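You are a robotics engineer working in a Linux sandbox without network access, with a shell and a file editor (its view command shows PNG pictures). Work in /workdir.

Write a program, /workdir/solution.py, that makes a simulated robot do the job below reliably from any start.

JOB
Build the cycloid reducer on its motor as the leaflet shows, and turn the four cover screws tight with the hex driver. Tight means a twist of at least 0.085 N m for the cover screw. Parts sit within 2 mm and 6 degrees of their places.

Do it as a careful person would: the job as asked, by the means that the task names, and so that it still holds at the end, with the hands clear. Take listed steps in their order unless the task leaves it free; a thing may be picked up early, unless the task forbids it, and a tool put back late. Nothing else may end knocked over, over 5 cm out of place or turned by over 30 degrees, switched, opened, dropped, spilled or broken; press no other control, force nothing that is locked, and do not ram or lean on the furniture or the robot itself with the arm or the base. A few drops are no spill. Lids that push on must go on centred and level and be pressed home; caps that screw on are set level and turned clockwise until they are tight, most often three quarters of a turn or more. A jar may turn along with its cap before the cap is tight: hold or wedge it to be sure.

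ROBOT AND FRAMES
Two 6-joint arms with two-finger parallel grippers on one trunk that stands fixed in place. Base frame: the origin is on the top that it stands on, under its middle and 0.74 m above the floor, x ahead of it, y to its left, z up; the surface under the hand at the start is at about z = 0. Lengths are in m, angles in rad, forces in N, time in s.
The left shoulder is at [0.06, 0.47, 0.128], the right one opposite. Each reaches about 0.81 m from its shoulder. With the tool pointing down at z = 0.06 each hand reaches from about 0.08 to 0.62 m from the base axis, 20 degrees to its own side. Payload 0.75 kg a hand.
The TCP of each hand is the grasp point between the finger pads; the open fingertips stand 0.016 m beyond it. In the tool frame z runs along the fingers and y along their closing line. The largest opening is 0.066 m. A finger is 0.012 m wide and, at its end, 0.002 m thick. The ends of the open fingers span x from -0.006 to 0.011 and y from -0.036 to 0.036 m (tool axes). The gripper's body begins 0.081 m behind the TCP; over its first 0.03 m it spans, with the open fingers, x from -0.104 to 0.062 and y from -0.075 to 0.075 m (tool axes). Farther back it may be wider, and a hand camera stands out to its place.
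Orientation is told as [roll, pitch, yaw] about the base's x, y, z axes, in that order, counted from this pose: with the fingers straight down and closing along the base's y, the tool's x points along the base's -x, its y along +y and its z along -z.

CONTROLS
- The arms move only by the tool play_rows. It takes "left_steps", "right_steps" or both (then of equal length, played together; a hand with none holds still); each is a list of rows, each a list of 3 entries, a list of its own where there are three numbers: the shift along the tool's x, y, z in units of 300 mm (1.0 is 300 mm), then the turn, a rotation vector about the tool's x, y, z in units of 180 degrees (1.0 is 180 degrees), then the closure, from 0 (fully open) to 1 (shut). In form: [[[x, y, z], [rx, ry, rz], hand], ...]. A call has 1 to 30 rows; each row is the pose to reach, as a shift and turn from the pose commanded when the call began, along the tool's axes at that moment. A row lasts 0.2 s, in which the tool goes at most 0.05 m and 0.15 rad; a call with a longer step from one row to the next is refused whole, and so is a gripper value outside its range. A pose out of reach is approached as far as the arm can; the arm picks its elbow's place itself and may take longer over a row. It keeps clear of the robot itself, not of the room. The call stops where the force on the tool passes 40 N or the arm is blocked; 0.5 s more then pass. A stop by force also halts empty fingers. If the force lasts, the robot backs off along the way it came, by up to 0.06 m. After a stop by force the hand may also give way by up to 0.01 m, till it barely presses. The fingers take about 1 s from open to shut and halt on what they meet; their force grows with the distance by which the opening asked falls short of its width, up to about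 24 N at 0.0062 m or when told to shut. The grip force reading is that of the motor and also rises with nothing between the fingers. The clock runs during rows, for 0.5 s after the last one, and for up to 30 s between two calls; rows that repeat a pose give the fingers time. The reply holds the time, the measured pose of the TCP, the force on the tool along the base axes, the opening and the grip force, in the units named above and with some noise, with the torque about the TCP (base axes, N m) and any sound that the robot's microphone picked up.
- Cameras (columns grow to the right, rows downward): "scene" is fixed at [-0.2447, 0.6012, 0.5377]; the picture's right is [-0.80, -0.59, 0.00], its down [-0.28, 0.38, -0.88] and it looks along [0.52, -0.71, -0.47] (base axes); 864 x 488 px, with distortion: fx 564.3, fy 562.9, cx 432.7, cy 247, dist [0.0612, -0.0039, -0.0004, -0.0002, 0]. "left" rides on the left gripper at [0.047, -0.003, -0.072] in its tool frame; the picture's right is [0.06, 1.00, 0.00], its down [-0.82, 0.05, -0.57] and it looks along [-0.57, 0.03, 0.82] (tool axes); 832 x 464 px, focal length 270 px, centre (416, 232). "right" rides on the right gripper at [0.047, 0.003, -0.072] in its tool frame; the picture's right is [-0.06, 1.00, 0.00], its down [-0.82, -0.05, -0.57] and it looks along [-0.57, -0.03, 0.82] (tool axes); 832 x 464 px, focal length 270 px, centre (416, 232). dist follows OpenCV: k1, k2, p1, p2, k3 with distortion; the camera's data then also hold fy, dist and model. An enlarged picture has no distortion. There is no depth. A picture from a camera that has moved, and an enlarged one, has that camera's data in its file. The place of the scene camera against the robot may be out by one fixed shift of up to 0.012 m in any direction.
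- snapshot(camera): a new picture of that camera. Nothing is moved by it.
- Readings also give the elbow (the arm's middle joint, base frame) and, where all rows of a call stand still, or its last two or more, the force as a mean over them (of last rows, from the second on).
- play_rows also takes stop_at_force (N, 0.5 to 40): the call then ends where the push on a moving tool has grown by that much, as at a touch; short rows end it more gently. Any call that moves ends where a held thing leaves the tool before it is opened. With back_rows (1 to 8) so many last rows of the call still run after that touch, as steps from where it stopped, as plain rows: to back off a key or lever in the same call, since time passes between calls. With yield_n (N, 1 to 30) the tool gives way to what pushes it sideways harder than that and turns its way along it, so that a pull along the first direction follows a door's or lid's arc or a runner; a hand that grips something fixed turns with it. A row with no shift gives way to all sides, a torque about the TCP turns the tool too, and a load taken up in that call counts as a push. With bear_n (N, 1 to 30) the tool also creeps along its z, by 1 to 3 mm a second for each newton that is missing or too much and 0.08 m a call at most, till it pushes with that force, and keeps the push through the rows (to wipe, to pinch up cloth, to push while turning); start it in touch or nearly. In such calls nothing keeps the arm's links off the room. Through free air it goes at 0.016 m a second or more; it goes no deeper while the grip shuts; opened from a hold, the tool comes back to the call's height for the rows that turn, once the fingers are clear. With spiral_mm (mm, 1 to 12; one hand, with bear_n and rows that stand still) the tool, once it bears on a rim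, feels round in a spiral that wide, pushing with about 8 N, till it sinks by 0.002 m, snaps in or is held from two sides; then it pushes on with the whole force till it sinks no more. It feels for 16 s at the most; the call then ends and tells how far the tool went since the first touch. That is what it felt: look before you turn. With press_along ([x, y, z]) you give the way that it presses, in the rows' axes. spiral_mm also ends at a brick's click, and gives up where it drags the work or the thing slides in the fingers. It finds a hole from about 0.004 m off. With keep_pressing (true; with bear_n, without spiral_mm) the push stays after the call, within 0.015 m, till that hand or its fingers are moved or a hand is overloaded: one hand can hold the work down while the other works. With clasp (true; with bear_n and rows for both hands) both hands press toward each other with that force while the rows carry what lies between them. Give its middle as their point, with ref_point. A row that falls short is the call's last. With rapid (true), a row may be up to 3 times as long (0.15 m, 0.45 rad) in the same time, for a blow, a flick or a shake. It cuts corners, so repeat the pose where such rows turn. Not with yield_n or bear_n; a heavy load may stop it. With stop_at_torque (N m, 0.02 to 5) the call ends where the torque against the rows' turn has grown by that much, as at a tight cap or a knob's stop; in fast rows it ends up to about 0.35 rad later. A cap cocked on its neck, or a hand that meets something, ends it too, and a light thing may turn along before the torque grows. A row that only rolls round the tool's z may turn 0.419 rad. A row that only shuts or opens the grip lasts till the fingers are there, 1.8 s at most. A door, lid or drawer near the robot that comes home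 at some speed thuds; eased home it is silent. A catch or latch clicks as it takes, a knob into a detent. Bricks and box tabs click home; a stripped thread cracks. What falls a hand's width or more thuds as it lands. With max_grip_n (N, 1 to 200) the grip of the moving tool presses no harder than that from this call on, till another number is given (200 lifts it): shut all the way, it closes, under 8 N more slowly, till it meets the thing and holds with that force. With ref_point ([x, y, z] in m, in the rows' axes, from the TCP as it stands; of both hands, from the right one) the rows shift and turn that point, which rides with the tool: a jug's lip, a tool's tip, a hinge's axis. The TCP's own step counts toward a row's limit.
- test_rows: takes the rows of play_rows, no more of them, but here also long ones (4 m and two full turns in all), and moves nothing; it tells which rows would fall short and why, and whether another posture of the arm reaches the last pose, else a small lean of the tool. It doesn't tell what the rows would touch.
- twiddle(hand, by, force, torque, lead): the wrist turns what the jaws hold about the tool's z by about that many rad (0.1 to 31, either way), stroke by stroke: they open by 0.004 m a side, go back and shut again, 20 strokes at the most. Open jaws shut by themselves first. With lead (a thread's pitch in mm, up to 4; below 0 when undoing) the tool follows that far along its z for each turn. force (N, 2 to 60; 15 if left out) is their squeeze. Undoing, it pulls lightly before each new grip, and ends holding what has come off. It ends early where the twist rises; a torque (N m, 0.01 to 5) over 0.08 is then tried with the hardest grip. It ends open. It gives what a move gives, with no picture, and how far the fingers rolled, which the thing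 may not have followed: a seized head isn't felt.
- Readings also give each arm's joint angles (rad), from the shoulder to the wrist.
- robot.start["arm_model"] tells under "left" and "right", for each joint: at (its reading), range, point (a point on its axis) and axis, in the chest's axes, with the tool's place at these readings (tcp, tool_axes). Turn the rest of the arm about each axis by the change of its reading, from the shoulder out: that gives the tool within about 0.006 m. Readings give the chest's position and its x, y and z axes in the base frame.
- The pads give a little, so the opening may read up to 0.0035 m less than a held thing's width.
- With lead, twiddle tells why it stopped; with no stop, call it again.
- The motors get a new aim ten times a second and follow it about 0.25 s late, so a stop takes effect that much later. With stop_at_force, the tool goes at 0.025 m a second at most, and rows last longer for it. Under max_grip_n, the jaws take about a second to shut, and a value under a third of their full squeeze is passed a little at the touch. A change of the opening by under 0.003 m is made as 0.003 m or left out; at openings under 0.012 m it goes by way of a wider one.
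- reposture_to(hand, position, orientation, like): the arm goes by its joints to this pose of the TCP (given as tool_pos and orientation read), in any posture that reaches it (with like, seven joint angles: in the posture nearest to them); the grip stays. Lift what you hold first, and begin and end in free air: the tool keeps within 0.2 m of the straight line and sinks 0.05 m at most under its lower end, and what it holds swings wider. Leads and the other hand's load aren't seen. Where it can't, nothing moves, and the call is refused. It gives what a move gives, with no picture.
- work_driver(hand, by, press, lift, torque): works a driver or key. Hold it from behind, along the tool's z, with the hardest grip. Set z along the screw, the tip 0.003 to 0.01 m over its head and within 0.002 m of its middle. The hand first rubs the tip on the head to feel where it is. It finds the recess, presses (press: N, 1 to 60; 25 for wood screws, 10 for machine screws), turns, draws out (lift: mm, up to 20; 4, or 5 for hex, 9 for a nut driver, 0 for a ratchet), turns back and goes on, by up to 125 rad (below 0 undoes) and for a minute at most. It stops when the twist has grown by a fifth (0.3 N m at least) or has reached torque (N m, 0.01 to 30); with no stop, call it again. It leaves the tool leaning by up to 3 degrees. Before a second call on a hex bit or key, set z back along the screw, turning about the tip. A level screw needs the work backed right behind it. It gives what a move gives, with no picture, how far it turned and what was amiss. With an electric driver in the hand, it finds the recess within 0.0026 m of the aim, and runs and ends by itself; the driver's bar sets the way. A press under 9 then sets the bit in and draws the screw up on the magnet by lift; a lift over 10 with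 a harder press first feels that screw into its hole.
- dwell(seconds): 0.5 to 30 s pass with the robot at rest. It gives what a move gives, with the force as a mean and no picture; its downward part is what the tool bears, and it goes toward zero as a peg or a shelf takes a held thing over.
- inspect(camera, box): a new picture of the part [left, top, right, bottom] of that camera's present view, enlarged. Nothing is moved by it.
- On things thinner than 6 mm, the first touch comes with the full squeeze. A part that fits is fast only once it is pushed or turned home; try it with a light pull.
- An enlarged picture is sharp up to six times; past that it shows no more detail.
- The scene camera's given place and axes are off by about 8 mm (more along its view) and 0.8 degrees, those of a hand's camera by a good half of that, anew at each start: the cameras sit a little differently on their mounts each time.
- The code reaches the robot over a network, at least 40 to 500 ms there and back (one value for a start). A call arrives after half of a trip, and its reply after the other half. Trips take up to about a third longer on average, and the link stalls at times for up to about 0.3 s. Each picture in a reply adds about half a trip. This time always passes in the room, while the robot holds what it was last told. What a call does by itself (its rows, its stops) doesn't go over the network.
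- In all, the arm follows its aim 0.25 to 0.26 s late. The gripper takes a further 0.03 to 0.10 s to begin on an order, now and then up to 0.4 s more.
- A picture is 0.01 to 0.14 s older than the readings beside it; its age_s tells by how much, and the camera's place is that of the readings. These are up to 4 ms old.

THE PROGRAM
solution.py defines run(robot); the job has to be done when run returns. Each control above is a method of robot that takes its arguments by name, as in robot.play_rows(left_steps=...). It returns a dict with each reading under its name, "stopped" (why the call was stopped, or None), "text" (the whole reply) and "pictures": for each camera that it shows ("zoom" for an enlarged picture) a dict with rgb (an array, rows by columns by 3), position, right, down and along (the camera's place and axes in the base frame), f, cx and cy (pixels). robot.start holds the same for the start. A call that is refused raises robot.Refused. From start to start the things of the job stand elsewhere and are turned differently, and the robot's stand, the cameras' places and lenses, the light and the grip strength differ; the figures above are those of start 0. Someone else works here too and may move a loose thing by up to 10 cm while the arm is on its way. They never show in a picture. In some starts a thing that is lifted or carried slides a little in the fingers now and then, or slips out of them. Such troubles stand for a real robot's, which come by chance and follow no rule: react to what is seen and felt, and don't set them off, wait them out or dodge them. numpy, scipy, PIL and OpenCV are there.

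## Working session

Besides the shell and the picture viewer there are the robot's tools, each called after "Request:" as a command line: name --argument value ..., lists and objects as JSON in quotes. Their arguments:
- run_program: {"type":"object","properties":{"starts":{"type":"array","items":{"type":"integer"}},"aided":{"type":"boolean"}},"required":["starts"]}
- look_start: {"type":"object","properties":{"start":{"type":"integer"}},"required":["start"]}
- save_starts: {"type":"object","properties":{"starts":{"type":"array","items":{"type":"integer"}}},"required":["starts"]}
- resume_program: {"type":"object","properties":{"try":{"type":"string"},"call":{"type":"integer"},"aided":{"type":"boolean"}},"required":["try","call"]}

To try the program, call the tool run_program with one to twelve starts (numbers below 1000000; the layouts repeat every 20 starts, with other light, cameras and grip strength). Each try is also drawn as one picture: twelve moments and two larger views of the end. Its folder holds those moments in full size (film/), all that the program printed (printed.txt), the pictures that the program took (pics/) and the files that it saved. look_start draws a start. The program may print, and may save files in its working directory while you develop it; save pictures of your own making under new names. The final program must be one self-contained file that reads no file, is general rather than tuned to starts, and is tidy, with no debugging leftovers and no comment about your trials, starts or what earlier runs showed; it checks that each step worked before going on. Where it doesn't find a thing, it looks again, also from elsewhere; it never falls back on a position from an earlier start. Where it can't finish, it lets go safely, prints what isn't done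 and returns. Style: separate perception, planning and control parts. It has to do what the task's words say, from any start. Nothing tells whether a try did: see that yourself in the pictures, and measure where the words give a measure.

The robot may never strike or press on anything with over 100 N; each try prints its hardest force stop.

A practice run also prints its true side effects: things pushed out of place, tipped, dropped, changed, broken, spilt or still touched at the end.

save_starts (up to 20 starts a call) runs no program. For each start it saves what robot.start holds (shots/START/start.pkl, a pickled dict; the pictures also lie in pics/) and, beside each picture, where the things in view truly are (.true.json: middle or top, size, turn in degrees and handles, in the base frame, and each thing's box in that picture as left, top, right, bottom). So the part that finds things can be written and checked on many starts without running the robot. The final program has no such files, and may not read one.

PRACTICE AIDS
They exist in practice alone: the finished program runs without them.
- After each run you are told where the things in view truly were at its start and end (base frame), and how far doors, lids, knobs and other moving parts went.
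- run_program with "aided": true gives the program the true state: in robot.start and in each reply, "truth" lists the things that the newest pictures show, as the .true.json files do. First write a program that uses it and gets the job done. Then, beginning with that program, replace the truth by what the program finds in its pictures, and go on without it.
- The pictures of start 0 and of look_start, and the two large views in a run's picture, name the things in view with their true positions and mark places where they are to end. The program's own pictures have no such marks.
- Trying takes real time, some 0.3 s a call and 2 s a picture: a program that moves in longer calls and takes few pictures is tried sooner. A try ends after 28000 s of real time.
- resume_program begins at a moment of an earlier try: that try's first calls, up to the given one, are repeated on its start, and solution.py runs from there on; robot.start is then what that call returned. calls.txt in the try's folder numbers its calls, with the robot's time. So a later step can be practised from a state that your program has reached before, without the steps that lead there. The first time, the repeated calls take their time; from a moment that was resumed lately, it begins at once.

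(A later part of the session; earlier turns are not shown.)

```bash
cd /workdir && cat src/c1_parts.py src/c2_spot.py src/c3_fit.py
```

```text
# ======================================================================================
# Perception: the parts of the kit.  The motor's frame lies on its plate, x toward the first pin.
# ======================================================================================

PLATE_HEIGHT = 0.060
PINS = [44 * level(k * 2 * math.pi / 7)[:2] for k in range(7)]
POSTS = [np.array([52.0 * a, 52.0 * b]) for a, b in ((1, 1), (-1, 1), (-1, -1), (1, -1))]


def motor_shape():
    shape = Shape(1.3).cylinder(3, 16, 26).ring(3, 26).ring(2, 27).solid(4, 0, 16)
    for turn in range(4):
        shape.path(np.array([[62.75, -44, 0], [62.75, 44, 0]]) @ rot_z(turn * math.pi / 2))
    for at in PINS:
        shape.ring(3, 0, at).cylinder(3, 0, 20, at).ring(3, 20, at).ring(2, 21, at).solid(2, 19, 21, at)
    for at in POSTS:
        shape.cylinder(9, 0, 25.6, at).solid(6.25, 25, 28, at)
        shape.ring(9, 25.6, at).ring(6.25, 28, at).ring(4.1, 29, at).ring(3.1, 28, at)
    return shape


def roller_shape():
    return Shape(0.6).cylinder(7, 0.8, 15.2).ring(7, 0.8).ring(7, 15.2).ring(6.2, 16).ring(4, 16).ring(3.2, 15.2)


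def cam_shape():
    """x points from the cam's middle away from its bore."""
    shape = Shape(0.6).cylinder(12, 0.3, 16.7).ring(12, 0.3).ring(11.9, 17)
    return shape.ring(5.55, 17, (-3, 0), (-2.37, 2.37)).path([[-7, -3.7, 17], [-7, 3.7, 17]])


def disc_shape():
    """x points at a lobe."""
    turn = np.linspace(0, 2 * math.pi, 241)
    middle, outward = (44 * np.exp(1j * turn) + k * 3 * np.exp(7j * turn) for k in (1, 7))
    rim = middle - 7.5 * outward / np.abs(outward)
    shape = Shape(1.2).cylinder(16, 7.6, 15.9).ring(16, 15.9).ring(12.2, 15.9).solid(33.4, 0, 7.6)
    for height in (0, 7.6):
        shape.path(np.column_stack([rim.real, rim.imag, np.full(len(rim), height)]))
    for way in (level(k * math.pi / 3)[:2] for k in range(6)):
        shape.ring(6.55, 7.6, 24.5 * way).solid(10.4, 0, 7.6, 29 * way)
    return shape


def flange_shape():
    """x points at a pin."""
    shape = Shape(1.0).solid(29.7, 16.5, 21.3).ring(29.7, 16.5).ring(29.7, 21.3)
    shape.cylinder(12.45, 21.3, 49).ring(12.45, 49).ring(11.45, 50).ring(4.3, 50)
    for k in range(6):
        shape.cylinder(3, 0.5, 16.5, 24.5 * level(k * math.pi / 3)[:2])
    return shape


def bearing_shape():
    return Shape(1.0).cylinder(21, 0.5, 11.4).ring(21, 11.4).ring(18.6, 12).ring(14.75, 12).ring(12.7, 11.6)


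def cover_shape():
    """The arms lie on the diagonals, as the posts do."""
    shape = Shape(1.5).cylinder(25, 6.7, 19.8).ring(25, 19.9).ring(22.15, 20)
    for at in POSTS:
        way = heading(at)
        shape.ring(3.4, 6.7, at).ring(10.3, 6.7, at, (way - 1.5, way + 1.5))
        for share in np.linspace(0.4, 1, 6):
            shape.solid(10.2, 0, 6.7, share * at)
        for side in (-1, 1):
            shape.path(np.array([[30, side * 12.25, 6.7], [73, side * 10.3, 6.7]]) @ rot_z(-way))
    return shape


def screw_shape():
    """z runs from the tip to the head."""
    return Shape(0.5).cylinder(2.9, 0.6, 16).cylinder(5, 16, 21.6).ring(2.4, 0).ring(5, 16.1).ring(5, 21.5)


def head_shape():
    """What shows of a screw in its hole."""
    return Shape(0.4).cylinder(5, 16, 21.5).ring(5, 21.5).ring(3.4, 22).ring(5, 16.1)


def driver_shape():
    """z runs from the tip to the handle, x through a corner of the handle and of the bit."""
    shape = Shape(1.0).solid(13.2, 66, 122).solid(8.4, 60, 125.6).solid(5.6, 52, 60).solid(2.45, 0.7, 52)
    corners = np.array([level(k * math.pi / 3) for k in range(7)])
    for radius, height in ((11.1, 126), (15.4, 122.4), (15.4, 66.5), (6.8, 52), (2.1, 0)):
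        shape.path(radius * corners + height * UP)
    for corner in corners[:6]:
        shape.path([radius * corner + height * UP for radius, height in ((6.8, 52), (9.4, 61), (15.4, 66.5), (15.4, 122))])
        shape.path([2.89 * corner + height * UP for height in (0.8, 51)])
    return shape


def slab(low, high, radius, half=(0, 0), at=(0, 0), turn=0.0):
    """An upright block with rounded corners, from mm: its middle as a pose, its half sizes and its rounding."""
    return pose(np.array([*at, (low + high) / 2]) * MM, rot_z(turn)), np.array([*half, (high - low) / 2]) * MM, radius * MM


def slab_points(slabs):
    """Points on the lower and upper rims of these slabs."""
    rim = np.array([level(k * math.pi / 6) for k in range(12)]).round(9)
    return np.vstack([apply(middle, rim * radius + np.sign(rim) * half * (share, share, 0) + end * half * UP)
                      for middle, half, radius in slabs for end in (-1, 1)
                      for share in ((1, 0.75, 0.5) if half[0] else (1,))])


class Kind:
    """What is known of one kind of part; lengths are given in mm and angles in degrees.

    period is the turn after which it looks the same (0 for a round thing).  The fingers take it where it is
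    width across: a standing one with their tips at floor, a lying one at hold.  tilts are those at which it rests.
    """

    def __init__(self, name, count, shape, slabs, period, width, floor, hold=0, tilts=(0,)):
        self.name, self.count, self.shape, self.slabs, self.period = name, count, shape, slabs, period * DEG
        self.width, self.floor, self.hold, self.tilts = width * MM, floor * MM, hold * MM, np.array(tilts) * DEG
        self.points = slab_points(slabs)
        self.height = self.points[:, 2].max()
        self.middle = self.height / 2 * UP
        self.size = np.linalg.norm(self.points - self.middle, axis=1).max()
        self.grain = 0.6 * MM if self.size < 0.025 else 1.2 * MM

    def resting(self, place, yaw, tilt):
        """Its pose with its middle over a place on a level surface."""
        rotation = rot_z(yaw) @ rot_y(tilt)
        lowest = (self.points @ rotation.T)[:, 2].min()
        return pose(place - (rotation @ self.middle) * (1, 1, 0) - lowest * UP, rotation)

    def turns(self):
        """The turns about its axis that make no difference."""
        return [pose(rotation=rot_z(turn)) for turn in np.arange(0, 6.2, self.period or 15 * DEG)]


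ROLLER = Kind("roller", 7, roller_shape(), [slab(0, 16, 7)], 0, 14, 4.5, 11, (0, 90))
CAM = Kind("cam", 1, cam_shape(), [slab(0, 17, 12)], 360, 24, 6, 12)
DISC = Kind("disc", 1, disc_shape(), [slab(0, 7.6, 39.5), slab(0, 16.6, 16)], 60, 32, 9.6)
FLANGE = Kind("flange", 1, flange_shape(), [slab(0, 21.3, 30), slab(0, 50, 12.5)], 60, 25, 31, 40)
BEARING = Kind("bearing", 1, bearing_shape(), [slab(0, 12, 21)], 0, 42, 3)
COVER = Kind("cover", 1, cover_shape(), [slab(0, 6.8, 11.5, (72.5, 0), turn=k * math.pi / 4) for k in (1, 3)]
             + [slab(0, 6.8, 27.5), slab(0, 20, 25)], 90, 50, 9.5)
SCREW = Kind("screw", 4, screw_shape(), [slab(0.5, 16, 3), slab(16, 22, 5)], 0, 10, 16.8, 19, (81.5, 180))
DRIVER = Kind("driver", 1, driver_shape(), [slab(0, 55, 3), slab(52, 66, 9), slab(66, 126, 15.4)], 60, 26.7, 76, 92)
PARTS = [ROLLER, CAM, DISC, FLANGE, BEARING, COVER, SCREW]


# ======================================================================================
# Perception: the own fingers, and things on the bench by their colours
# ======================================================================================


def finger_outline(opening):
    """For each finger (mm, hand frame): outer root, outer tip, the two inner tips, inner root."""
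    corners = np.array([[13.4, 12.9, -8.0], [8.6, 1.5, 17.0], [8.6, 0, 17.0], [-1.25, -0.1, 16.7], [-14.1, 3.5, -18.3]])
    return [(corners + (0, opening / 2 / MM, 0)) * (1, side, 1) for side in (-1, 1)]


def finger_shape(opening):
    shape = Shape(0.8)
    for outer_root, outer_tip, front, back, inner_root in finger_outline(opening):
        for a, b in ((outer_tip, outer_root), (front, back), (back, inner_root)):
            shape.path([a + 0.5 * unit(b - a), b - 0.5 * unit(b - a)])
    return shape


def block_fingers(view, hand, opening):
    for outer_root, outer_tip, front, back, inner_root in finger_outline(opening):
        knuckle = outer_tip + 1.75 * (outer_root - outer_tip)
        root = back + 2.1 * (inner_root - back)
        outward = (0, math.copysign(250, root[1]), 0)
        for corners in ([knuckle, outer_tip, front, back, root], [knuckle, root, root + outward, knuckle + outward]):
            view.block(view.project(apply(hand, np.array(corners) * MM)), grow=view.f / 130)


def colour_masks(view):
    """Which pixels have which colour, judged against the bench's green."""
    tone = np.log(cv2.GaussianBlur(view.rgb.astype(np.float32), (0, 0), 0.8) + 8)
    red, blue, light = tone[..., 0] - tone[..., 1], tone[..., 2] - tone[..., 1], tone[..., 1]
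    green = (np.abs(red + blue + 0.26) < 0.13) & (np.abs(red - blue) < 0.22) & (light > 4.3) & (view.blocked == 0)
    bench = [np.median(c[green]) for c in (red, blue, light)] if green.mean() > 0.02 else [-0.12, -0.12, 5.1]
    red, blue, light = red - bench[0], blue - bench[1], light - bench[2]
    hue, chroma = np.degrees(np.arctan2(blue, red)), np.hypot(red, blue)
    masks = {
        "bench": (red + blue < 0.13) & (chroma < 0.2) & (light > -0.9),
        "brass": (np.abs(hue + 73) < 18) & (chroma > 0.35),
        "orange": (np.abs(hue + 40) < 15) & (chroma > 0.5),
        "red": (np.abs(hue + 2) < 18) & (chroma > 0.6),
        "blue": (np.abs(hue - 138) < 25) & (chroma > 0.4),
        "black": (light < -0.85) & (chroma < 0.45),
        "dark": (light < -0.6) & (chroma < 0.5) & ~((red + blue < 0.1) & (light > -0.85)),
        "pale": (red + blue > 0.14) & (chroma < 0.4) & (light > -0.5),
    }
    masks.update(grey=~masks["bench"] & (chroma < 0.4), ground=masks["bench"] | masks["brass"], dull=~masks["pale"])
    masks["any"] = True
    return {name: (mask & (view.blocked == 0)).astype(np.float32) for name, mask in masks.items()}


def annulus(inner, outer):
    return lambda x, y: (np.hypot(x, y) >= inner) & (np.hypot(x, y) <= outer)


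def oblong(low, high, half):
    return lambda x, y: (x >= low) & (x <= high) & (np.abs(y) <= half)


def frame(inside, outside):
    return lambda x, y: outside(x, y) & ~inside(x, y)


def cross(reach, half):
    return lambda x, y: annulus(25, reach)(x, y) & (np.abs(np.abs(x) - np.abs(y)) < half * math.sqrt(2))


def screw_patch(x, y):
    return oblong(-11, 5, 2.3)(x, y) | oblong(5, 10.5, 4.3)(x, y)


# kind: half its size and the grain (mm), the turns to try, the least score, and its patches,
# each with colour, height (mm), region and weight.
PATTERNS = {
    "roller": (17, 1.0, [0], 0.3, [("brass", 16, annulus(4.0, 6.3), 1), ("bench", 8, annulus(12, 16), 1.5)]),
    "cam": (22, 1.5, [0], 0.35, [("red", 17, annulus(7, 11), 1), ("ground", 8, annulus(17, 21), 1)]),
    "disc": (50, 3.0, [0], 0.4, [("orange", 8, annulus(0, 38), 1), ("ground", 4, annulus(43, 49), 0.5)]),
    "flange": (46, 2.0, [0], 0.3, [("dark", 16, annulus(0, 28), 2), ("ground", 16, annulus(36, 45), 1)]),
    "bearing": (32, 1.5, [0], 0.4, [("grey", 12, annulus(13, 20), 1), ("ground", 6, annulus(26, 31), 1.5),
                                    ("bench", 6, annulus(0, 7), 0.3)]),
    "cover": (84, 3.0, np.arange(0, 90, 6), 0.5, [("blue", 5, cross(80, 8), 1), ("blue", 15, annulus(21, 26), 0.3)]),
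    "screw": (20, 1.0, np.arange(0, 360, 15), 0.4,
              [("black", 4, screw_patch, 1), ("ground", 4, frame(oblong(-14, 14, 7), oblong(-18, 18, 11)), 2),
               ("ground", 4, frame(oblong(-11, 2, 4.2), oblong(-11, 2, 6.5)), 0.4)]),
    "driver": (26, 2.0, [0], 0.6, [("red", 128, annulus(8, 13), 1), ("ground", 128, annulus(20, 25), 0.15)]),
    "rack": (102, 2.0, np.arange(0, 180, 3), 0.5,
             [("brass", 16, oblong(-88, 88, 11), 1), ("bench", 8, frame(oblong(-93, 93, 15), oblong(-99, 99, 21)), 0.5)]),
    "leaflet": (240, 5.0, np.arange(-30, 31, 2), 0.3,
                [("pale", 4, oblong(2, 14, 208), 1), ("bench", 0, oblong(-18, -4, 208), 0.5),
                 ("bench", 0, frame(oblong(0, 16, 220), oblong(0, 16, 238)), 1)]),
    "motor": (104, 4.0, np.arange(0, 90, 10), 0.4, [("pale", 60, oblong(-60, 60, 60), 1), ("dull", 60, annulus(92, 104), 2)]),
}


def bench_window(view, margin):
    """The least and the greatest x and y of the bench that the view shows from steeply enough."""
    eye = view.camera[:3, 3]
    border = view.on_level([(x, y) for x in (0, view.width) for y in (0, view.height)], 0.0)[:, :2]
    return (np.maximum(border.min(0) - margin, eye[:2] - 0.1 - 0.8 * eye[2]),
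            np.minimum(border.max(0) + margin, eye[:2] + 0.1 + 0.8 * eye[2]))


def level_map(view, image, height, corner, grain, cells):
    """The image as it lies on a level plane; rows run along y and columns along x."""
    to_world = np.array([[grain, 0, corner[0]], [0, grain, corner[1]], [0, 0, height], [0, 0, 1]])
    lens = np.array([[view.f, 0, view.middle[0] - 0.5], [0, view.f, view.middle[1] - 0.5], [0, 0, 1]])
    to_image = lens @ inverse(view.camera)[:3] @ to_world
    flat = cv2.warpPerspective(image, to_image, cells, flags=cv2.INTER_LINEAR | cv2.WARP_INVERSE_MAP)
    ahead = to_image[2, 0] * np.arange(cells[0]) + to_image[2, 1] * np.arange(cells[1])[:, None] + to_image[2, 2]
    return flat * (ahead > 0).astype(np.float32)


@functools.cache
def stencils(kind):
    """For each patch of a pattern, its kernels at all the turns."""
    half, grain, turns, _, patches = PATTERNS[kind]
    x, y = np.meshgrid(*[np.arange(-round(half / grain), round(half / grain) + 1) * grain] * 2)
    cos, sin = (f(np.radians(turns))[:, None, None] for f in (np.cos, np.sin))
    regions = [region(x * cos + y * sin, y * cos - x * sin) for _, _, region, _ in patches]
    return [(region / region.sum((1, 2), keepdims=True)).astype(np.float32) for region in regions]


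def pattern_score(kind, maps, kernels):
    score = 1
    for layers, kernel, (_, _, _, weight) in zip(maps, kernels, PATTERNS[kind][4]):
        hits, shown = (cv2.filter2D(layer, -1, kernel, borderType=cv2.BORDER_CONSTANT) for layer in layers)
        score = score * np.maximum(hits / np.maximum(shown, 0.8), 0) ** weight
    return score


def spot(views, kind):
    """Places on the bench that look like this kind of thing in the views taken together, as (score, pose)."""
    half, grain, turns, least, patches = PATTERNS[kind]
    size = round(half / grain)
    borders = np.vstack([bench_window(view, half * MM) for view in views])
    corner = borders.min(0)
    cells = tuple(np.maximum((borders.max(0) - corner) / (grain * MM), 4).astype(int).tolist())
    maps = []
    for colour, height, _, _ in patches:
        hits, shown = (sum(level_map(view, view.colours[name], height * MM, corner, grain * MM, cells) for view in views)
                       for name in (colour, "any"))
        maps.append([hits / np.maximum(shown, 1), np.minimum(shown, 1)])
    kernels = [kernel.mean(0) for kernel in stencils(kind)]
    rough = pattern_score(kind, maps, kernels)
    found = []
    for _ in range(12):
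        row, column = np.unravel_index(rough.argmax(), rough.shape)
        if rough[row, column] < least * (0.4 if len(turns) > 1 else 1):
            break
        cv2.circle(rough, (int(column), int(row)), size, 0, -1)
        span = round(1.4 * size)
        top, left = max(0, row - span), max(0, column - span)
        near = [[layer[top:row + span, left:column + span] for layer in layers] for layers in maps]
        scores = np.array([pattern_score(kind, near, kernels) for kernels in zip(*stencils(kind))])
        turn, row, column = np.unravel_index(scores.argmax(), scores.shape)
        place = pose([*(corner + np.array([left + column, top + row]) * grain * MM), 0], rot_z(turns[turn] * DEG))
        if scores.max() > least and all(norm(place[:2, 3] - other[:2, 3]) > 0.6 * half * MM for _, other in found):
            found.append((float(scores.max()), place))
    return sorted(found, key=lambda item: -item[0])


# ======================================================================================
# Perception: the exact pose of one thing in a close view
# ======================================================================================


def spans(width, step):
    """Values about zero, at most step apart, that cover this width."""
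    return np.linspace(-width / 2, width / 2, 1 + 2 * math.ceil(width / 2 / step))


def fit_fingers(view, hand, opening):
    view.blocked[:] = 0
    guesses = [shifted(hand, depth * unit(hand[:3, 3] - view.camera[:3, 3])) for depth in spans(0.024, 0.004)]
    return locate(view, finger_shape(opening), guesses, 0.02, [0.006] * 3 + [0.009] * 3, 0.7 * MM, 4)


def fit_motor(view, shape, guess, reach, sweep):
    """The bare motor.  Only its pins tell its quarter turns apart, so each quarter of the sweep gets its own fit."""
    sight, fits = unit(guess[:3, 3] - view.camera[:3, 3]), []
    for turns in np.array_split(spans(sweep, 0.06), math.ceil(sweep / 1.6)):
        guesses = [shifted(guess, depth * sight) @ pose(rotation=rot_z(turn))
                   for turn in turns for depth in spans(0.8 * reach, 0.01)]
        fits.append(locate(view, shape, guesses, reach, [0.02] * 3 + [0.1] * 3, 1.5 * MM + reach / 80, 5))
    return max(fits, key=lambda fit: fit.share)


def fit_resting(view, kind, placement, reach, sweep=0.0):
    """A thing that rests near this pose, turned by up to half the sweep about the vertical."""
    middle = apply(placement, kind.middle)
    turns = sweep > 0 or (kind is not FLANGE and (kind.period > 0 or abs(placement[2, 2]) < 0.9))
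    guesses = [turned(placement, middle, turn * UP) for turn in spans(sweep, 8 * DEG)]
    spread = [0.005, 0.005, 0.002, 0.005, 0.005, 0.1 if turns else 0.001]
    return locate(view, kind.shape, guesses, reach, spread, kind.grain, frame=pose(middle))


def fit_fallen(view, kind, placement, reach):
    """A thing that rests near this place in any of the ways that it can."""
    place = np.array([*apply(placement, kind.middle)[:2], apply(placement, kind.points)[:, 2].min()])
    fits = []
    for tilt in kind.tilts:
        sweep = 2 * math.pi if 0.1 < tilt < 3.0 else kind.period
        fits.append(fit_resting(view, kind, kind.resting(place, heading(placement[:3, 0]), tilt), reach, sweep))
        if fits[-1].share > 0.75:
            break
    return max(fits, key=lambda fit: fit.share)


def fit_held(view, kind, hand, held, play=1.0):
    """A thing between the fingers: it can slide along them and turn about their closing line."""
    pads = hand @ pose(HANDLE_PAD if kind is DRIVER else PAD)
    guesses = [shifted(turned(hand @ held, pads[:3, 3], turn * hand[:3, 1]), depth * hand[:3, 2])
               for turn in spans(0.3 * (play - 1), 0.08) for depth in spans(0.008 * (play - 1), 0.004)]
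    spread = [0.001, 0.0005, 0.001, 0.025, 0.04, 0.02] if kind is DRIVER else [0.002, 0.0007, 0.002, 0.025, 0.06, 0.025]
    return locate(view, kind.shape, guesses, 0.003 * play, spread, kind.grain, frame=pads)


def fit_assembly(view, shape, motor):
    return locate(view, shape, [motor], 0.003, [0.002, 0.002, 0.002, 0.01, 0.01, 0.01], keep=2)


def fit_seated(view, kind, seat, heights, play=0.0004):
    """A thing that is on its seat's axis, within play, but perhaps not down."""
    shape = head_shape() if kind is SCREW else kind.shape
    spread, frame = [play, play, 0.003, 0.02, 0.02, 0.08 if kind.period else 0.001], shifted(seat, kind.middle)
    return max((fit_edges([view], shape, shifted(seat, height * UP), spread, (1.4, 1.0, 0.7, 0.5, 0.35, 0.3), frame)
                for height in heights), key=lambda fit: fit.share)
```

```bash
cd /workdir && cat src/d_chain.py src/d_chain2.py src/e1_plan.py src/e2_scene.py
```

```text
# ======================================================================================
# Planning: the arm's chain of joints
# ======================================================================================


class Chain:
    """Base, shoulder, elbow, forearm roll, wrist pitch and spin, signed as they are read."""

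    UPPER, FORE, HAND, BEND = 0.30585, 0.30, 0.1997, 0.196
    LOW = np.array([-3.054, -1.815, 0.035, -3.054, -1.833, -3.054])
    HIGH = np.array([3.054, 1.222, 3.107, 3.054, 2.199, 3.054])
    GIVE = np.array([0, 10.9, 10.5, 40.6, 14.9, 0]) * 1e-3
    FRICTION = np.array([2.4, 3.3, 6.7, 3.1, 3.4, 2.7]) * 1e-3
    LOAD_FRICTION = np.array([0, 0.56, 0.07, 0.2, 0.2, 0])

    def __init__(self, side):
        self.outward = 1 if side == "left" else -1
        self.shoulder = np.array([0.06, 0.47 * self.outward, 0.128])
        self.signs = np.array([-self.outward, 1, 1, -self.outward, 1, -self.outward])
        self.swivel, self.offsets, self.tip = 0.0, np.zeros(6), np.zeros(6)

    def frames(self, angles):
        """The hand's pose, and a point on each joint's axis with the direction of that axis."""
        q = np.asarray(angles) * self.signs
        base = rot_z(q[0])
        fore = base @ rot_y(q[1] + q[2])
        rolled = fore @ rot_z(q[3])
        hand = rolled @ rot_y(q[4]) @ rot_z(q[5])
        elbow = self.shoulder + self.UPPER * (base @ rot_y(q[1] + self.BEND))[:, 2]
        wrist = elbow + self.FORE * fore[:, 2]
        points = np.array([self.shoulder, self.shoulder, elbow, wrist, wrist, wrist])
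        axes = np.array([UP, base[:, 1], base[:, 1], fore[:, 2], rolled[:, 1], hand[:, 2]]) * self.signs[:, None]
        return pose(wrist + self.HAND * hand[:, 2], hand), points, axes

    def hand(self, angles):
        return self.frames(angles)[0]

    def command(self, angles, senses=0.0, press=0.0, point=(0, 0, 0)):
        """The pose to command so that the soft joints come to these angles, moving in these senses (-1 to 1),
        while this point of the hand presses straight down with a force (N)."""
        hand, points, axes = self.frames(angles)
        levers = hand[:3, 3] - points + 1.89 * (points[3] - points) - press / 2.3 * (apply(hand, point) - points)
        levers[:2] += 1.82 * (points[2] - points[:2])
        sag = self.GIVE * np.cross(axes, levers)[:, 2]
        return self.hand(angles + sag + senses * (self.FRICTION + self.LOAD_FRICTION * np.abs(sag)))

    def angles(self, hand):
        """The joint angles for a pose of the hand, elbow up; None beyond the arm's length."""
        wrist = hand[:3, 3] - self.HAND * hand[:3, 2] - self.shoulder
        bend = (wrist @ wrist - self.UPPER ** 2 - self.FORE ** 2) / (2 * self.UPPER * self.FORE)
        if abs(bend) >= 1:
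            return None
        bend, base = math.acos(bend), heading(wrist)
        lean = math.atan2(math.hypot(*wrist[:2]), wrist[2])
        lean -= math.atan2(self.FORE * math.sin(bend), self.UPPER + self.FORE * math.cos(bend))
        rest = (rot_z(base) @ rot_y(lean + bend)).T @ hand[:3, :3]
        return self.signs * [base, lean - self.BEND, bend + self.BEND, math.atan2(rest[1, 2], rest[0, 2]),
                             math.acos(min(1.0, rest[2, 2])), math.atan2(rest[2, 1], -rest[2, 0])]

    def true_frames(self, angles):
        """The frames as they really are at these readings: the arm is off by a swivel about the trunk,
        by an offset in each joint and by a twist at the fingertips."""
        hand, points, axes = self.frames(angles + self.offsets)
        swivel = rot_z(self.swivel)
        return pose(rotation=swivel) @ hand @ twist_pose(self.tip), points @ swivel.T, axes @ swivel.T

    def true_hand(self, angles):
        return self.true_frames(angles)[0]

    def reach(self, hand):
        """The readings at which the fingers really have this pose; None where they can't."""
        angles = self.angles(pose(rotation=rot_z(-self.swivel)) @ hand @ inverse(twist_pose(self.tip)))
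        return None if angles is None else angles - self.offsets


class Calibration:
    """Finds both arms' errors, and the motor's place, from the views that they had of it."""

    ARM_SPREAD = np.r_[np.array([1.5, 1.0, 1.0, 1.0, 3.0, 3.0, 3.0]) * DEG, [0.7 * MM] * 3, [0.25 * DEG] * 3]
    VIEW_SPREAD = np.r_[[0.25 * MM] * 3, [0.1 * DEG] * 3]

    def __init__(self, chains):
        self.chains, self.sightings, self.motor = chains, [], None

    def count(self, chain):
        return sum(sighting[0] is chain for sighting in self.sightings)

    def add(self, chain, angles, fit):
        """Takes in a fit of the motor that was made with the arm at these angles."""
        if self.motor is None:
            self.motor = pose([*fit.pose[:2, 3], PLATE_HEIGHT], rot_z(heading(fit.pose[:3, 0])))
        spread = np.linalg.inv(fit.information + np.eye(6)) + np.diag(self.VIEW_SPREAD ** 2)
        self.sightings.append((chain, angles, inverse(chain.true_hand(angles)) @ fit.pose, np.linalg.inv(spread)))
        for width in (1e4, 100, 30, 12):
            self.refine(width)

    def refine(self, width):
        """One step of least squares, in which views that miss by much more than width count for little."""
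        stiffness = np.r_[np.tile(self.ARM_SPREAD ** -2.0, 2), 1, 1, 1]
        values = np.concatenate([np.r_[c.swivel, c.offsets, c.tip] for c in self.chains] + [np.zeros(3)])
        matrix, pull = np.diag(stiffness), stiffness * values
        turn = self.motor[:3, :3]
        for chain, angles, in_hand, information in self.sightings:
            hand, points, axes = chain.true_frames(angles)
            seen = hand @ in_hand
            miss = pose_twist(inverse(self.motor) @ seen)
            points, axes = np.vstack([0 * UP, points, [hand[:3, 3]] * 3]), np.vstack([UP, axes, hand[:3, :3].T])
            turns = np.hstack([np.cross(axes, seen[:3, 3] - points) @ turn, axes @ turn])
            shifts = np.hstack([hand[:3, :3].T @ turn, np.zeros((3, 3))])
            rows, first = np.zeros((29, 6)), 13 * self.chains.index(chain)
            rows[first:first + 13] = np.vstack([turns[:7], shifts, turns[7:]])
            rows[26:] = -np.eye(6)[[0, 1, 5]]
            weighted = rows @ information / (1 + miss @ information @ miss / width)
            matrix += weighted @ rows.T
            pull += weighted @ miss
        values -= np.linalg.solve(matrix, pull)
        for chain, errors in zip(self.chains, values[:26].reshape(2, 13)):
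            chain.swivel, chain.offsets, chain.tip = errors[0], errors[1:7], errors[7:]
        self.motor = self.motor @ pose([*values[26:28], 0], rot_z(values[28]))


# ======================================================================================
# Planning: keeping clear of things
# ======================================================================================


@functools.lru_cache(64)
def hand_spheres(opening):
    """Spheres (x, y, z, radius; hand frame) that fill the gripper at this opening."""
    spheres = []
    for z in (17, 13, 8, 2, -5, -13, -22, -32, -43, -55, -68):
        back, front, inner, outer = (np.interp(-z, (-17, 8, 50, 81), edge) for edge in (
            (-1.5, -10.5, -25, -25), (8.6, 13.4, 22, 25), (0, 2.5, 5, 5), (1.8, 12.9, 32, 30)))
        spheres += [(x, side * (opening / 2 / MM + y), z, 0 if z > -10 else 3)
                    for x in np.linspace(back, front, 3) for y in (inner, outer) for side in (-1, 1)]
    spheres += [(x, y, -98, 22) for x in (-4, 24) for y in (-60, -30, 0, 30, 60)]
    spheres += [(47, 0, -92, 17), (-80, 0, -125, 35), (-42, 0, -112, 22), (0, 0, -140, 38), (0, 0, -200, 45)]
    return np.array(spheres) * MM


class Obstacles:
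    """The bench top and a set of slabs."""

    def __init__(self, slabs):
        self.middles = np.array([middle for middle, _, _ in slabs])
        self.halves = np.array([half for _, half, _ in slabs])
        self.radii = np.array([radius for _, _, radius in slabs])

    def distances(self, points, chosen=slice(None)):
        """From each chosen slab (rows) to each point (columns)."""
        middles = self.middles[chosen]
        beyond = np.abs((points - middles[:, None, :3, 3]) @ middles[:, :3, :3]) - self.halves[chosen, None]
        x, y, up = np.moveaxis(beyond, 2, 0)
        out = np.hypot(np.maximum(x, 0), np.maximum(y, 0)) + np.minimum(np.maximum(x, y), 0) - self.radii[chosen, None]
        return np.hypot(np.maximum(out, 0), np.maximum(up, 0)) + np.minimum(np.maximum(out, up), 0)

    def gaps(self, points, radii=0.0, bench=True):
        """How much room each of these spheres has, counted up to 0.05 m."""
        middle = points.mean(0)
        near = self.distances(middle[None])[:, 0] < (np.linalg.norm(points - middle, axis=1) + radii).max() + 0.05
        room = self.distances(points, near).min(0, initial=1.0)
        return np.minimum((np.minimum(room, points[:, 2]) if bench else room) - radii, 0.05)

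    def hides(self, point, eye):
        return self.distances(point + np.linspace(0, 1, 60)[:, None] ** 2 * (eye - point)).min() < 0

    def support(self, place):
        """The top of the low block that lies under this place, or else the bench."""
        tops = self.middles[:, 2, 3] + self.halves[:, 2]
        under = [top for k, top in enumerate(tops) if top < 0.07 and self.halves[k, 0] > 0
                 and self.distances(np.array([[*place[:2], top - MM]]), [k])[0, 0] < 0]
        return np.array([*place[:2], max(under, default=0.0)])

    def hand_gaps(self, hand, opening):
        spheres = hand_spheres(round(opening, 3))
        return self.gaps(apply(hand, spheres[:, :3]), spheres[:, 3])

    def arm_gap(self, chain, angles, opening, load=None):
        """The least room of the arm, its hand and the points (hand frame) of what that holds."""
        hand, joints, _ = chain.true_frames(angles)
        forearm = joints[2] + np.linspace(0, 0.85, 6)[:, None] * (joints[3] - joints[2])
        gap = min(self.hand_gaps(hand, opening).min(), self.gaps(forearm, 0.04).min())
        return gap if load is None else min(gap, self.gaps(apply(hand, load)).min())


def strain(chain, angles):
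    """0 for an easy posture, growing toward the joints' ends and the singular postures; inf beyond."""
    if angles is None:
        return math.inf
    room = np.r_[angles - chain.LOW, chain.HIGH - angles, angles[4] - 0.15, [angles[2] - chain.BEND - 0.22] * 2]
    return math.inf if room.min() < 0.08 else float(np.sum(np.maximum(1 - room / 0.5, 0) ** 2))


def row_steps(chain, start, goal, shift=0.04, turn=0.12):
    """The joint angles on the straight way from start to goal, at most this shift and turn apart."""
    hands = [chain.hand(start + share * (goal - start)) for share in np.linspace(0, 1, 7)]
    steps = [difference(a, b) for a, b in zip(hands, hands[1:])]
    count = max(1, math.ceil(6 * max(max(norm(step[:3]) / shift, norm(step[3:]) / turn) for step in steps)))
    return [start + (k + 1) / count * (goal - start) for k in range(count)]


def raised(chain, angles, lift):
    """The posture with the hand lifted, and drawn in toward the shoulder as far as that takes."""
    hand = shifted(chain.hand(angles), lift * UP)
    inward = unit((chain.shoulder - hand[:3, 3]) * (1, 1, 0))
    for pull in np.arange(0, 0.2, 0.01):
        higher = chain.angles(shifted(hand, pull * inward))
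        if strain(chain, higher) < math.inf and np.abs(higher - angles).max() < 1.5:
            return higher
    return angles


def plan_route(obstacles, chain, start, goal, opening, load=None):
    """Corners (joint angles) of a clear way from start to goal, or None."""
    ends = [(chain.hand(end)[:3, 3], obstacles.arm_gap(chain, end, opening, load)) for end in (start, goal)]

    @functools.cache
    def shortfall(a, b):
        worst = 0.0
        for angles in row_steps(chain, np.array(a), np.array(b), 0.012, 0.07):
            place = chain.hand(angles)[:3, 3]
            wanted = min([0.022] + [0.8 * gap - 0.001 + 0.25 * norm(place - end) for end, gap in ends])
            worst = max(worst, wanted - obstacles.arm_gap(chain, angles, opening, load))
            if worst > 0.015:
                break
        return worst

    def length(corners):
        return sum(norm((np.array(b) - a) * (3, 3, 2, 0.7, 1, 0.5)) for a, b in zip(corners, corners[1:]))

    lifts = (0, 0.03, 0.07, 0.12, 0.18)
    firsts, lasts = ({tuple(raised(chain, end, lift) if lift else end) for lift in lifts} for end in (start, goal))
    middles = [[]] + [[tuple(np.r_[base, -0.35, 1.6, 0, 1.6, (start[5] + goal[5]) / 2])]
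                      for base in (start[0], goal[0], (start[0] + goal[0]) / 2, 0.5)]
    routes = sorted(([tuple(start), first, *middle, last, tuple(goal)]
                     for first in firsts for last in lasts for middle in middles), key=length)
    for allowed in (0.0, 0.007, 0.014):
        for corners in routes:
            legs = [(a, b) for a, b in zip(corners, corners[1:]) if a != b]
            if all(shortfall(a, b) <= allowed for a, b in legs):
                return [np.array(b) for _, b in legs]
    return None


# ======================================================================================
# Planning: what stands where
# ======================================================================================

MOTOR_SLABS = ([slab(-60, -49, 2, (84, 64)), slab(-49, 0, 8, (55, 55)), slab(0, 16, 5), slab(0, 27, 3)]
               + [slab(0, 21, 3, at=at) for at in PINS] + [slab(0, 29, 9, at=at) for at in POSTS])
RACK_SLABS = [slab(0, 16, 0, (80, 12)), slab(0, 4, 0, (91, 12))]
STAND_SLABS = [slab(0, 45, 0, (18, 18)), slab(0, 4, 0, (31, 18))]
LEAFLET_SLABS = [(pose([0.094, 0, 0.121], rot_y(28.5 * DEG)), np.array([0.025, 0.218, 0.154]), 0.0),
                 slab(0, 120, 0, (60, 218), (135, 0))]
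UNKNOWN_SLABS = [slab(0, 150, 0, (400, 600), (400, 0)), slab(0, 280, 0, (140, 600), (700, 0))]
ROBOT_SLABS = ([slab(0, 44, 50), slab(0, 102, 36), (pose([-0.093, 0, 0.4], rot_y(-0.3)), np.array([0, 0, 0.33]), 0.02)]
               + [slab(0, high, radius, at=(60, y)) for high, radius in ((24, 110), (104, 86), (155, 54)) for y in (-470, 470)])


STAND_DEPTH = 0.041
TIGHT_HEIGHT = 0.0167

# A part's place in the motor's frame.  The fingers bring it to drop above that, within slack,
# and it may first meet something at entry above there.
Seat = collections.namedtuple("Seat", "kind pose entry slack drop", defaults=(0.0025, 0.0))


def placed(slabs, placement):
    return [(placement @ middle, half, radius) for middle, half, radius in slabs]


class Thing:
    def __init__(self, kind, placement, seated=False):
        self.kind, self.pose, self.seated, self.tight = kind, placement, seated, False

    @property
    def middle(self):
        return apply(self.pose, self.kind.middle)

    @property
    def top(self):
        return apply(self.pose, self.kind.height * UP)

    @property
    def on_motor(self):
        return self.middle[2] > PLATE_HEIGHT


class Scene:
    """The fixtures, by name, and the loose and the fitted things."""

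    SLABS = {"motor": MOTOR_SLABS, "rack": RACK_SLABS, "stand": STAND_SLABS, "leaflet": LEAFLET_SLABS,
             "unknown": UNKNOWN_SLABS}

    def __init__(self):
        self.fixtures, self.things, self.tool = {"unknown": pose()}, [], None

    def seated(self, kind):
        return [thing for thing in self.things if thing.kind is kind and thing.seated]

    def loose(self, kind):
        return [thing for thing in self.things if thing.kind is kind and not thing.seated]

    def obstacles(self, without=None, things=True):
        slabs = list(ROBOT_SLABS)
        for name, placement in self.fixtures.items():
            slabs += placed(self.SLABS[name], placement)
        for thing in self.things if things else ():
            if thing is not without:
                slabs += placed(thing.kind.slabs, thing.pose)
        return Obstacles(slabs)

    def next_seat(self, kind):
        count = len(self.seated(kind))
        if kind is ROLLER:
            return Seat(kind, pose([*PINS[count] * MM, 0]), 0.021)
        if kind is CAM:
            return Seat(kind, pose([0.003, 0, 0]), 0.027)
        if kind is DISC:
            return Seat(kind, pose([0.003, 0, 0], rot_z(30 * DEG)), 0.021)
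        if kind is FLANGE:
            return Seat(kind, pose(0.0005 * UP, rot_z(30 * DEG)), 0.021)
        if kind is BEARING:
            return Seat(kind, pose(0.022 * UP), 0.005, 0.0025, 0.024)
        if kind is COVER:
            return Seat(kind, pose(0.026 * UP), 0.025, 0.0015)
        return Seat(kind, pose([*POSTS[count] * MM, 0.023]), 0.008, 0.003, 0.002)

    def assembly(self):
        """The shape of the motor with what has been fitted to it, screws apart."""
        shape = motor_shape()
        for thing in self.things:
            if thing.seated and thing.kind not in (SCREW, DRIVER):
                shape.add(thing.kind.shape, inverse(self.fixtures["motor"]) @ thing.pose)
        return shape

    def find_fixtures(self, views):
        """Takes the rack, the leaflet and the driver in its stand from views of the bench; True if all were seen."""
        names = ["rack", "leaflet"]
        found = {name: spot(views, name) for name in [*names, "driver"]}
        if not all(found.values()):
            return False
        self.fixtures.pop("unknown", None)
        self.fixtures.update({name: found[name][0][1] for name in names})
        place = found["driver"][0][1][:3, 3]
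        self.fixtures["stand"] = pose(place, self.fixtures["rack"][:3, :3])
        self.tool = Thing(DRIVER, pose(place + 0.004 * UP), seated=True)
        self.things = [self.tool]
        return True

    def find_parts(self, views):
        """Replaces the loose parts by those that the views of the bench show."""
        self.things = [thing for thing in self.things if thing.seated or thing.on_motor]
        cover, fixed = self.obstacles(), self.obstacles(things=False)
        for kind in PARTS:
            missing = kind.count - sum(thing.kind is kind for thing in self.things)
            for _, found in spot(views, kind.name) if missing else ():
                point = found[:3, 3] + 0.007 * UP
                eyes = [view.camera[:3, 3] for view in views if view.shows(view.project(point))[0]]
                if missing and not all(cover.hides(point, eye) for eye in eyes):
                    self.things.append(Thing(kind, kind.resting(fixed.support(point), heading(found[:3, 0]), kind.tilts[0])))
                    missing -= 1
```

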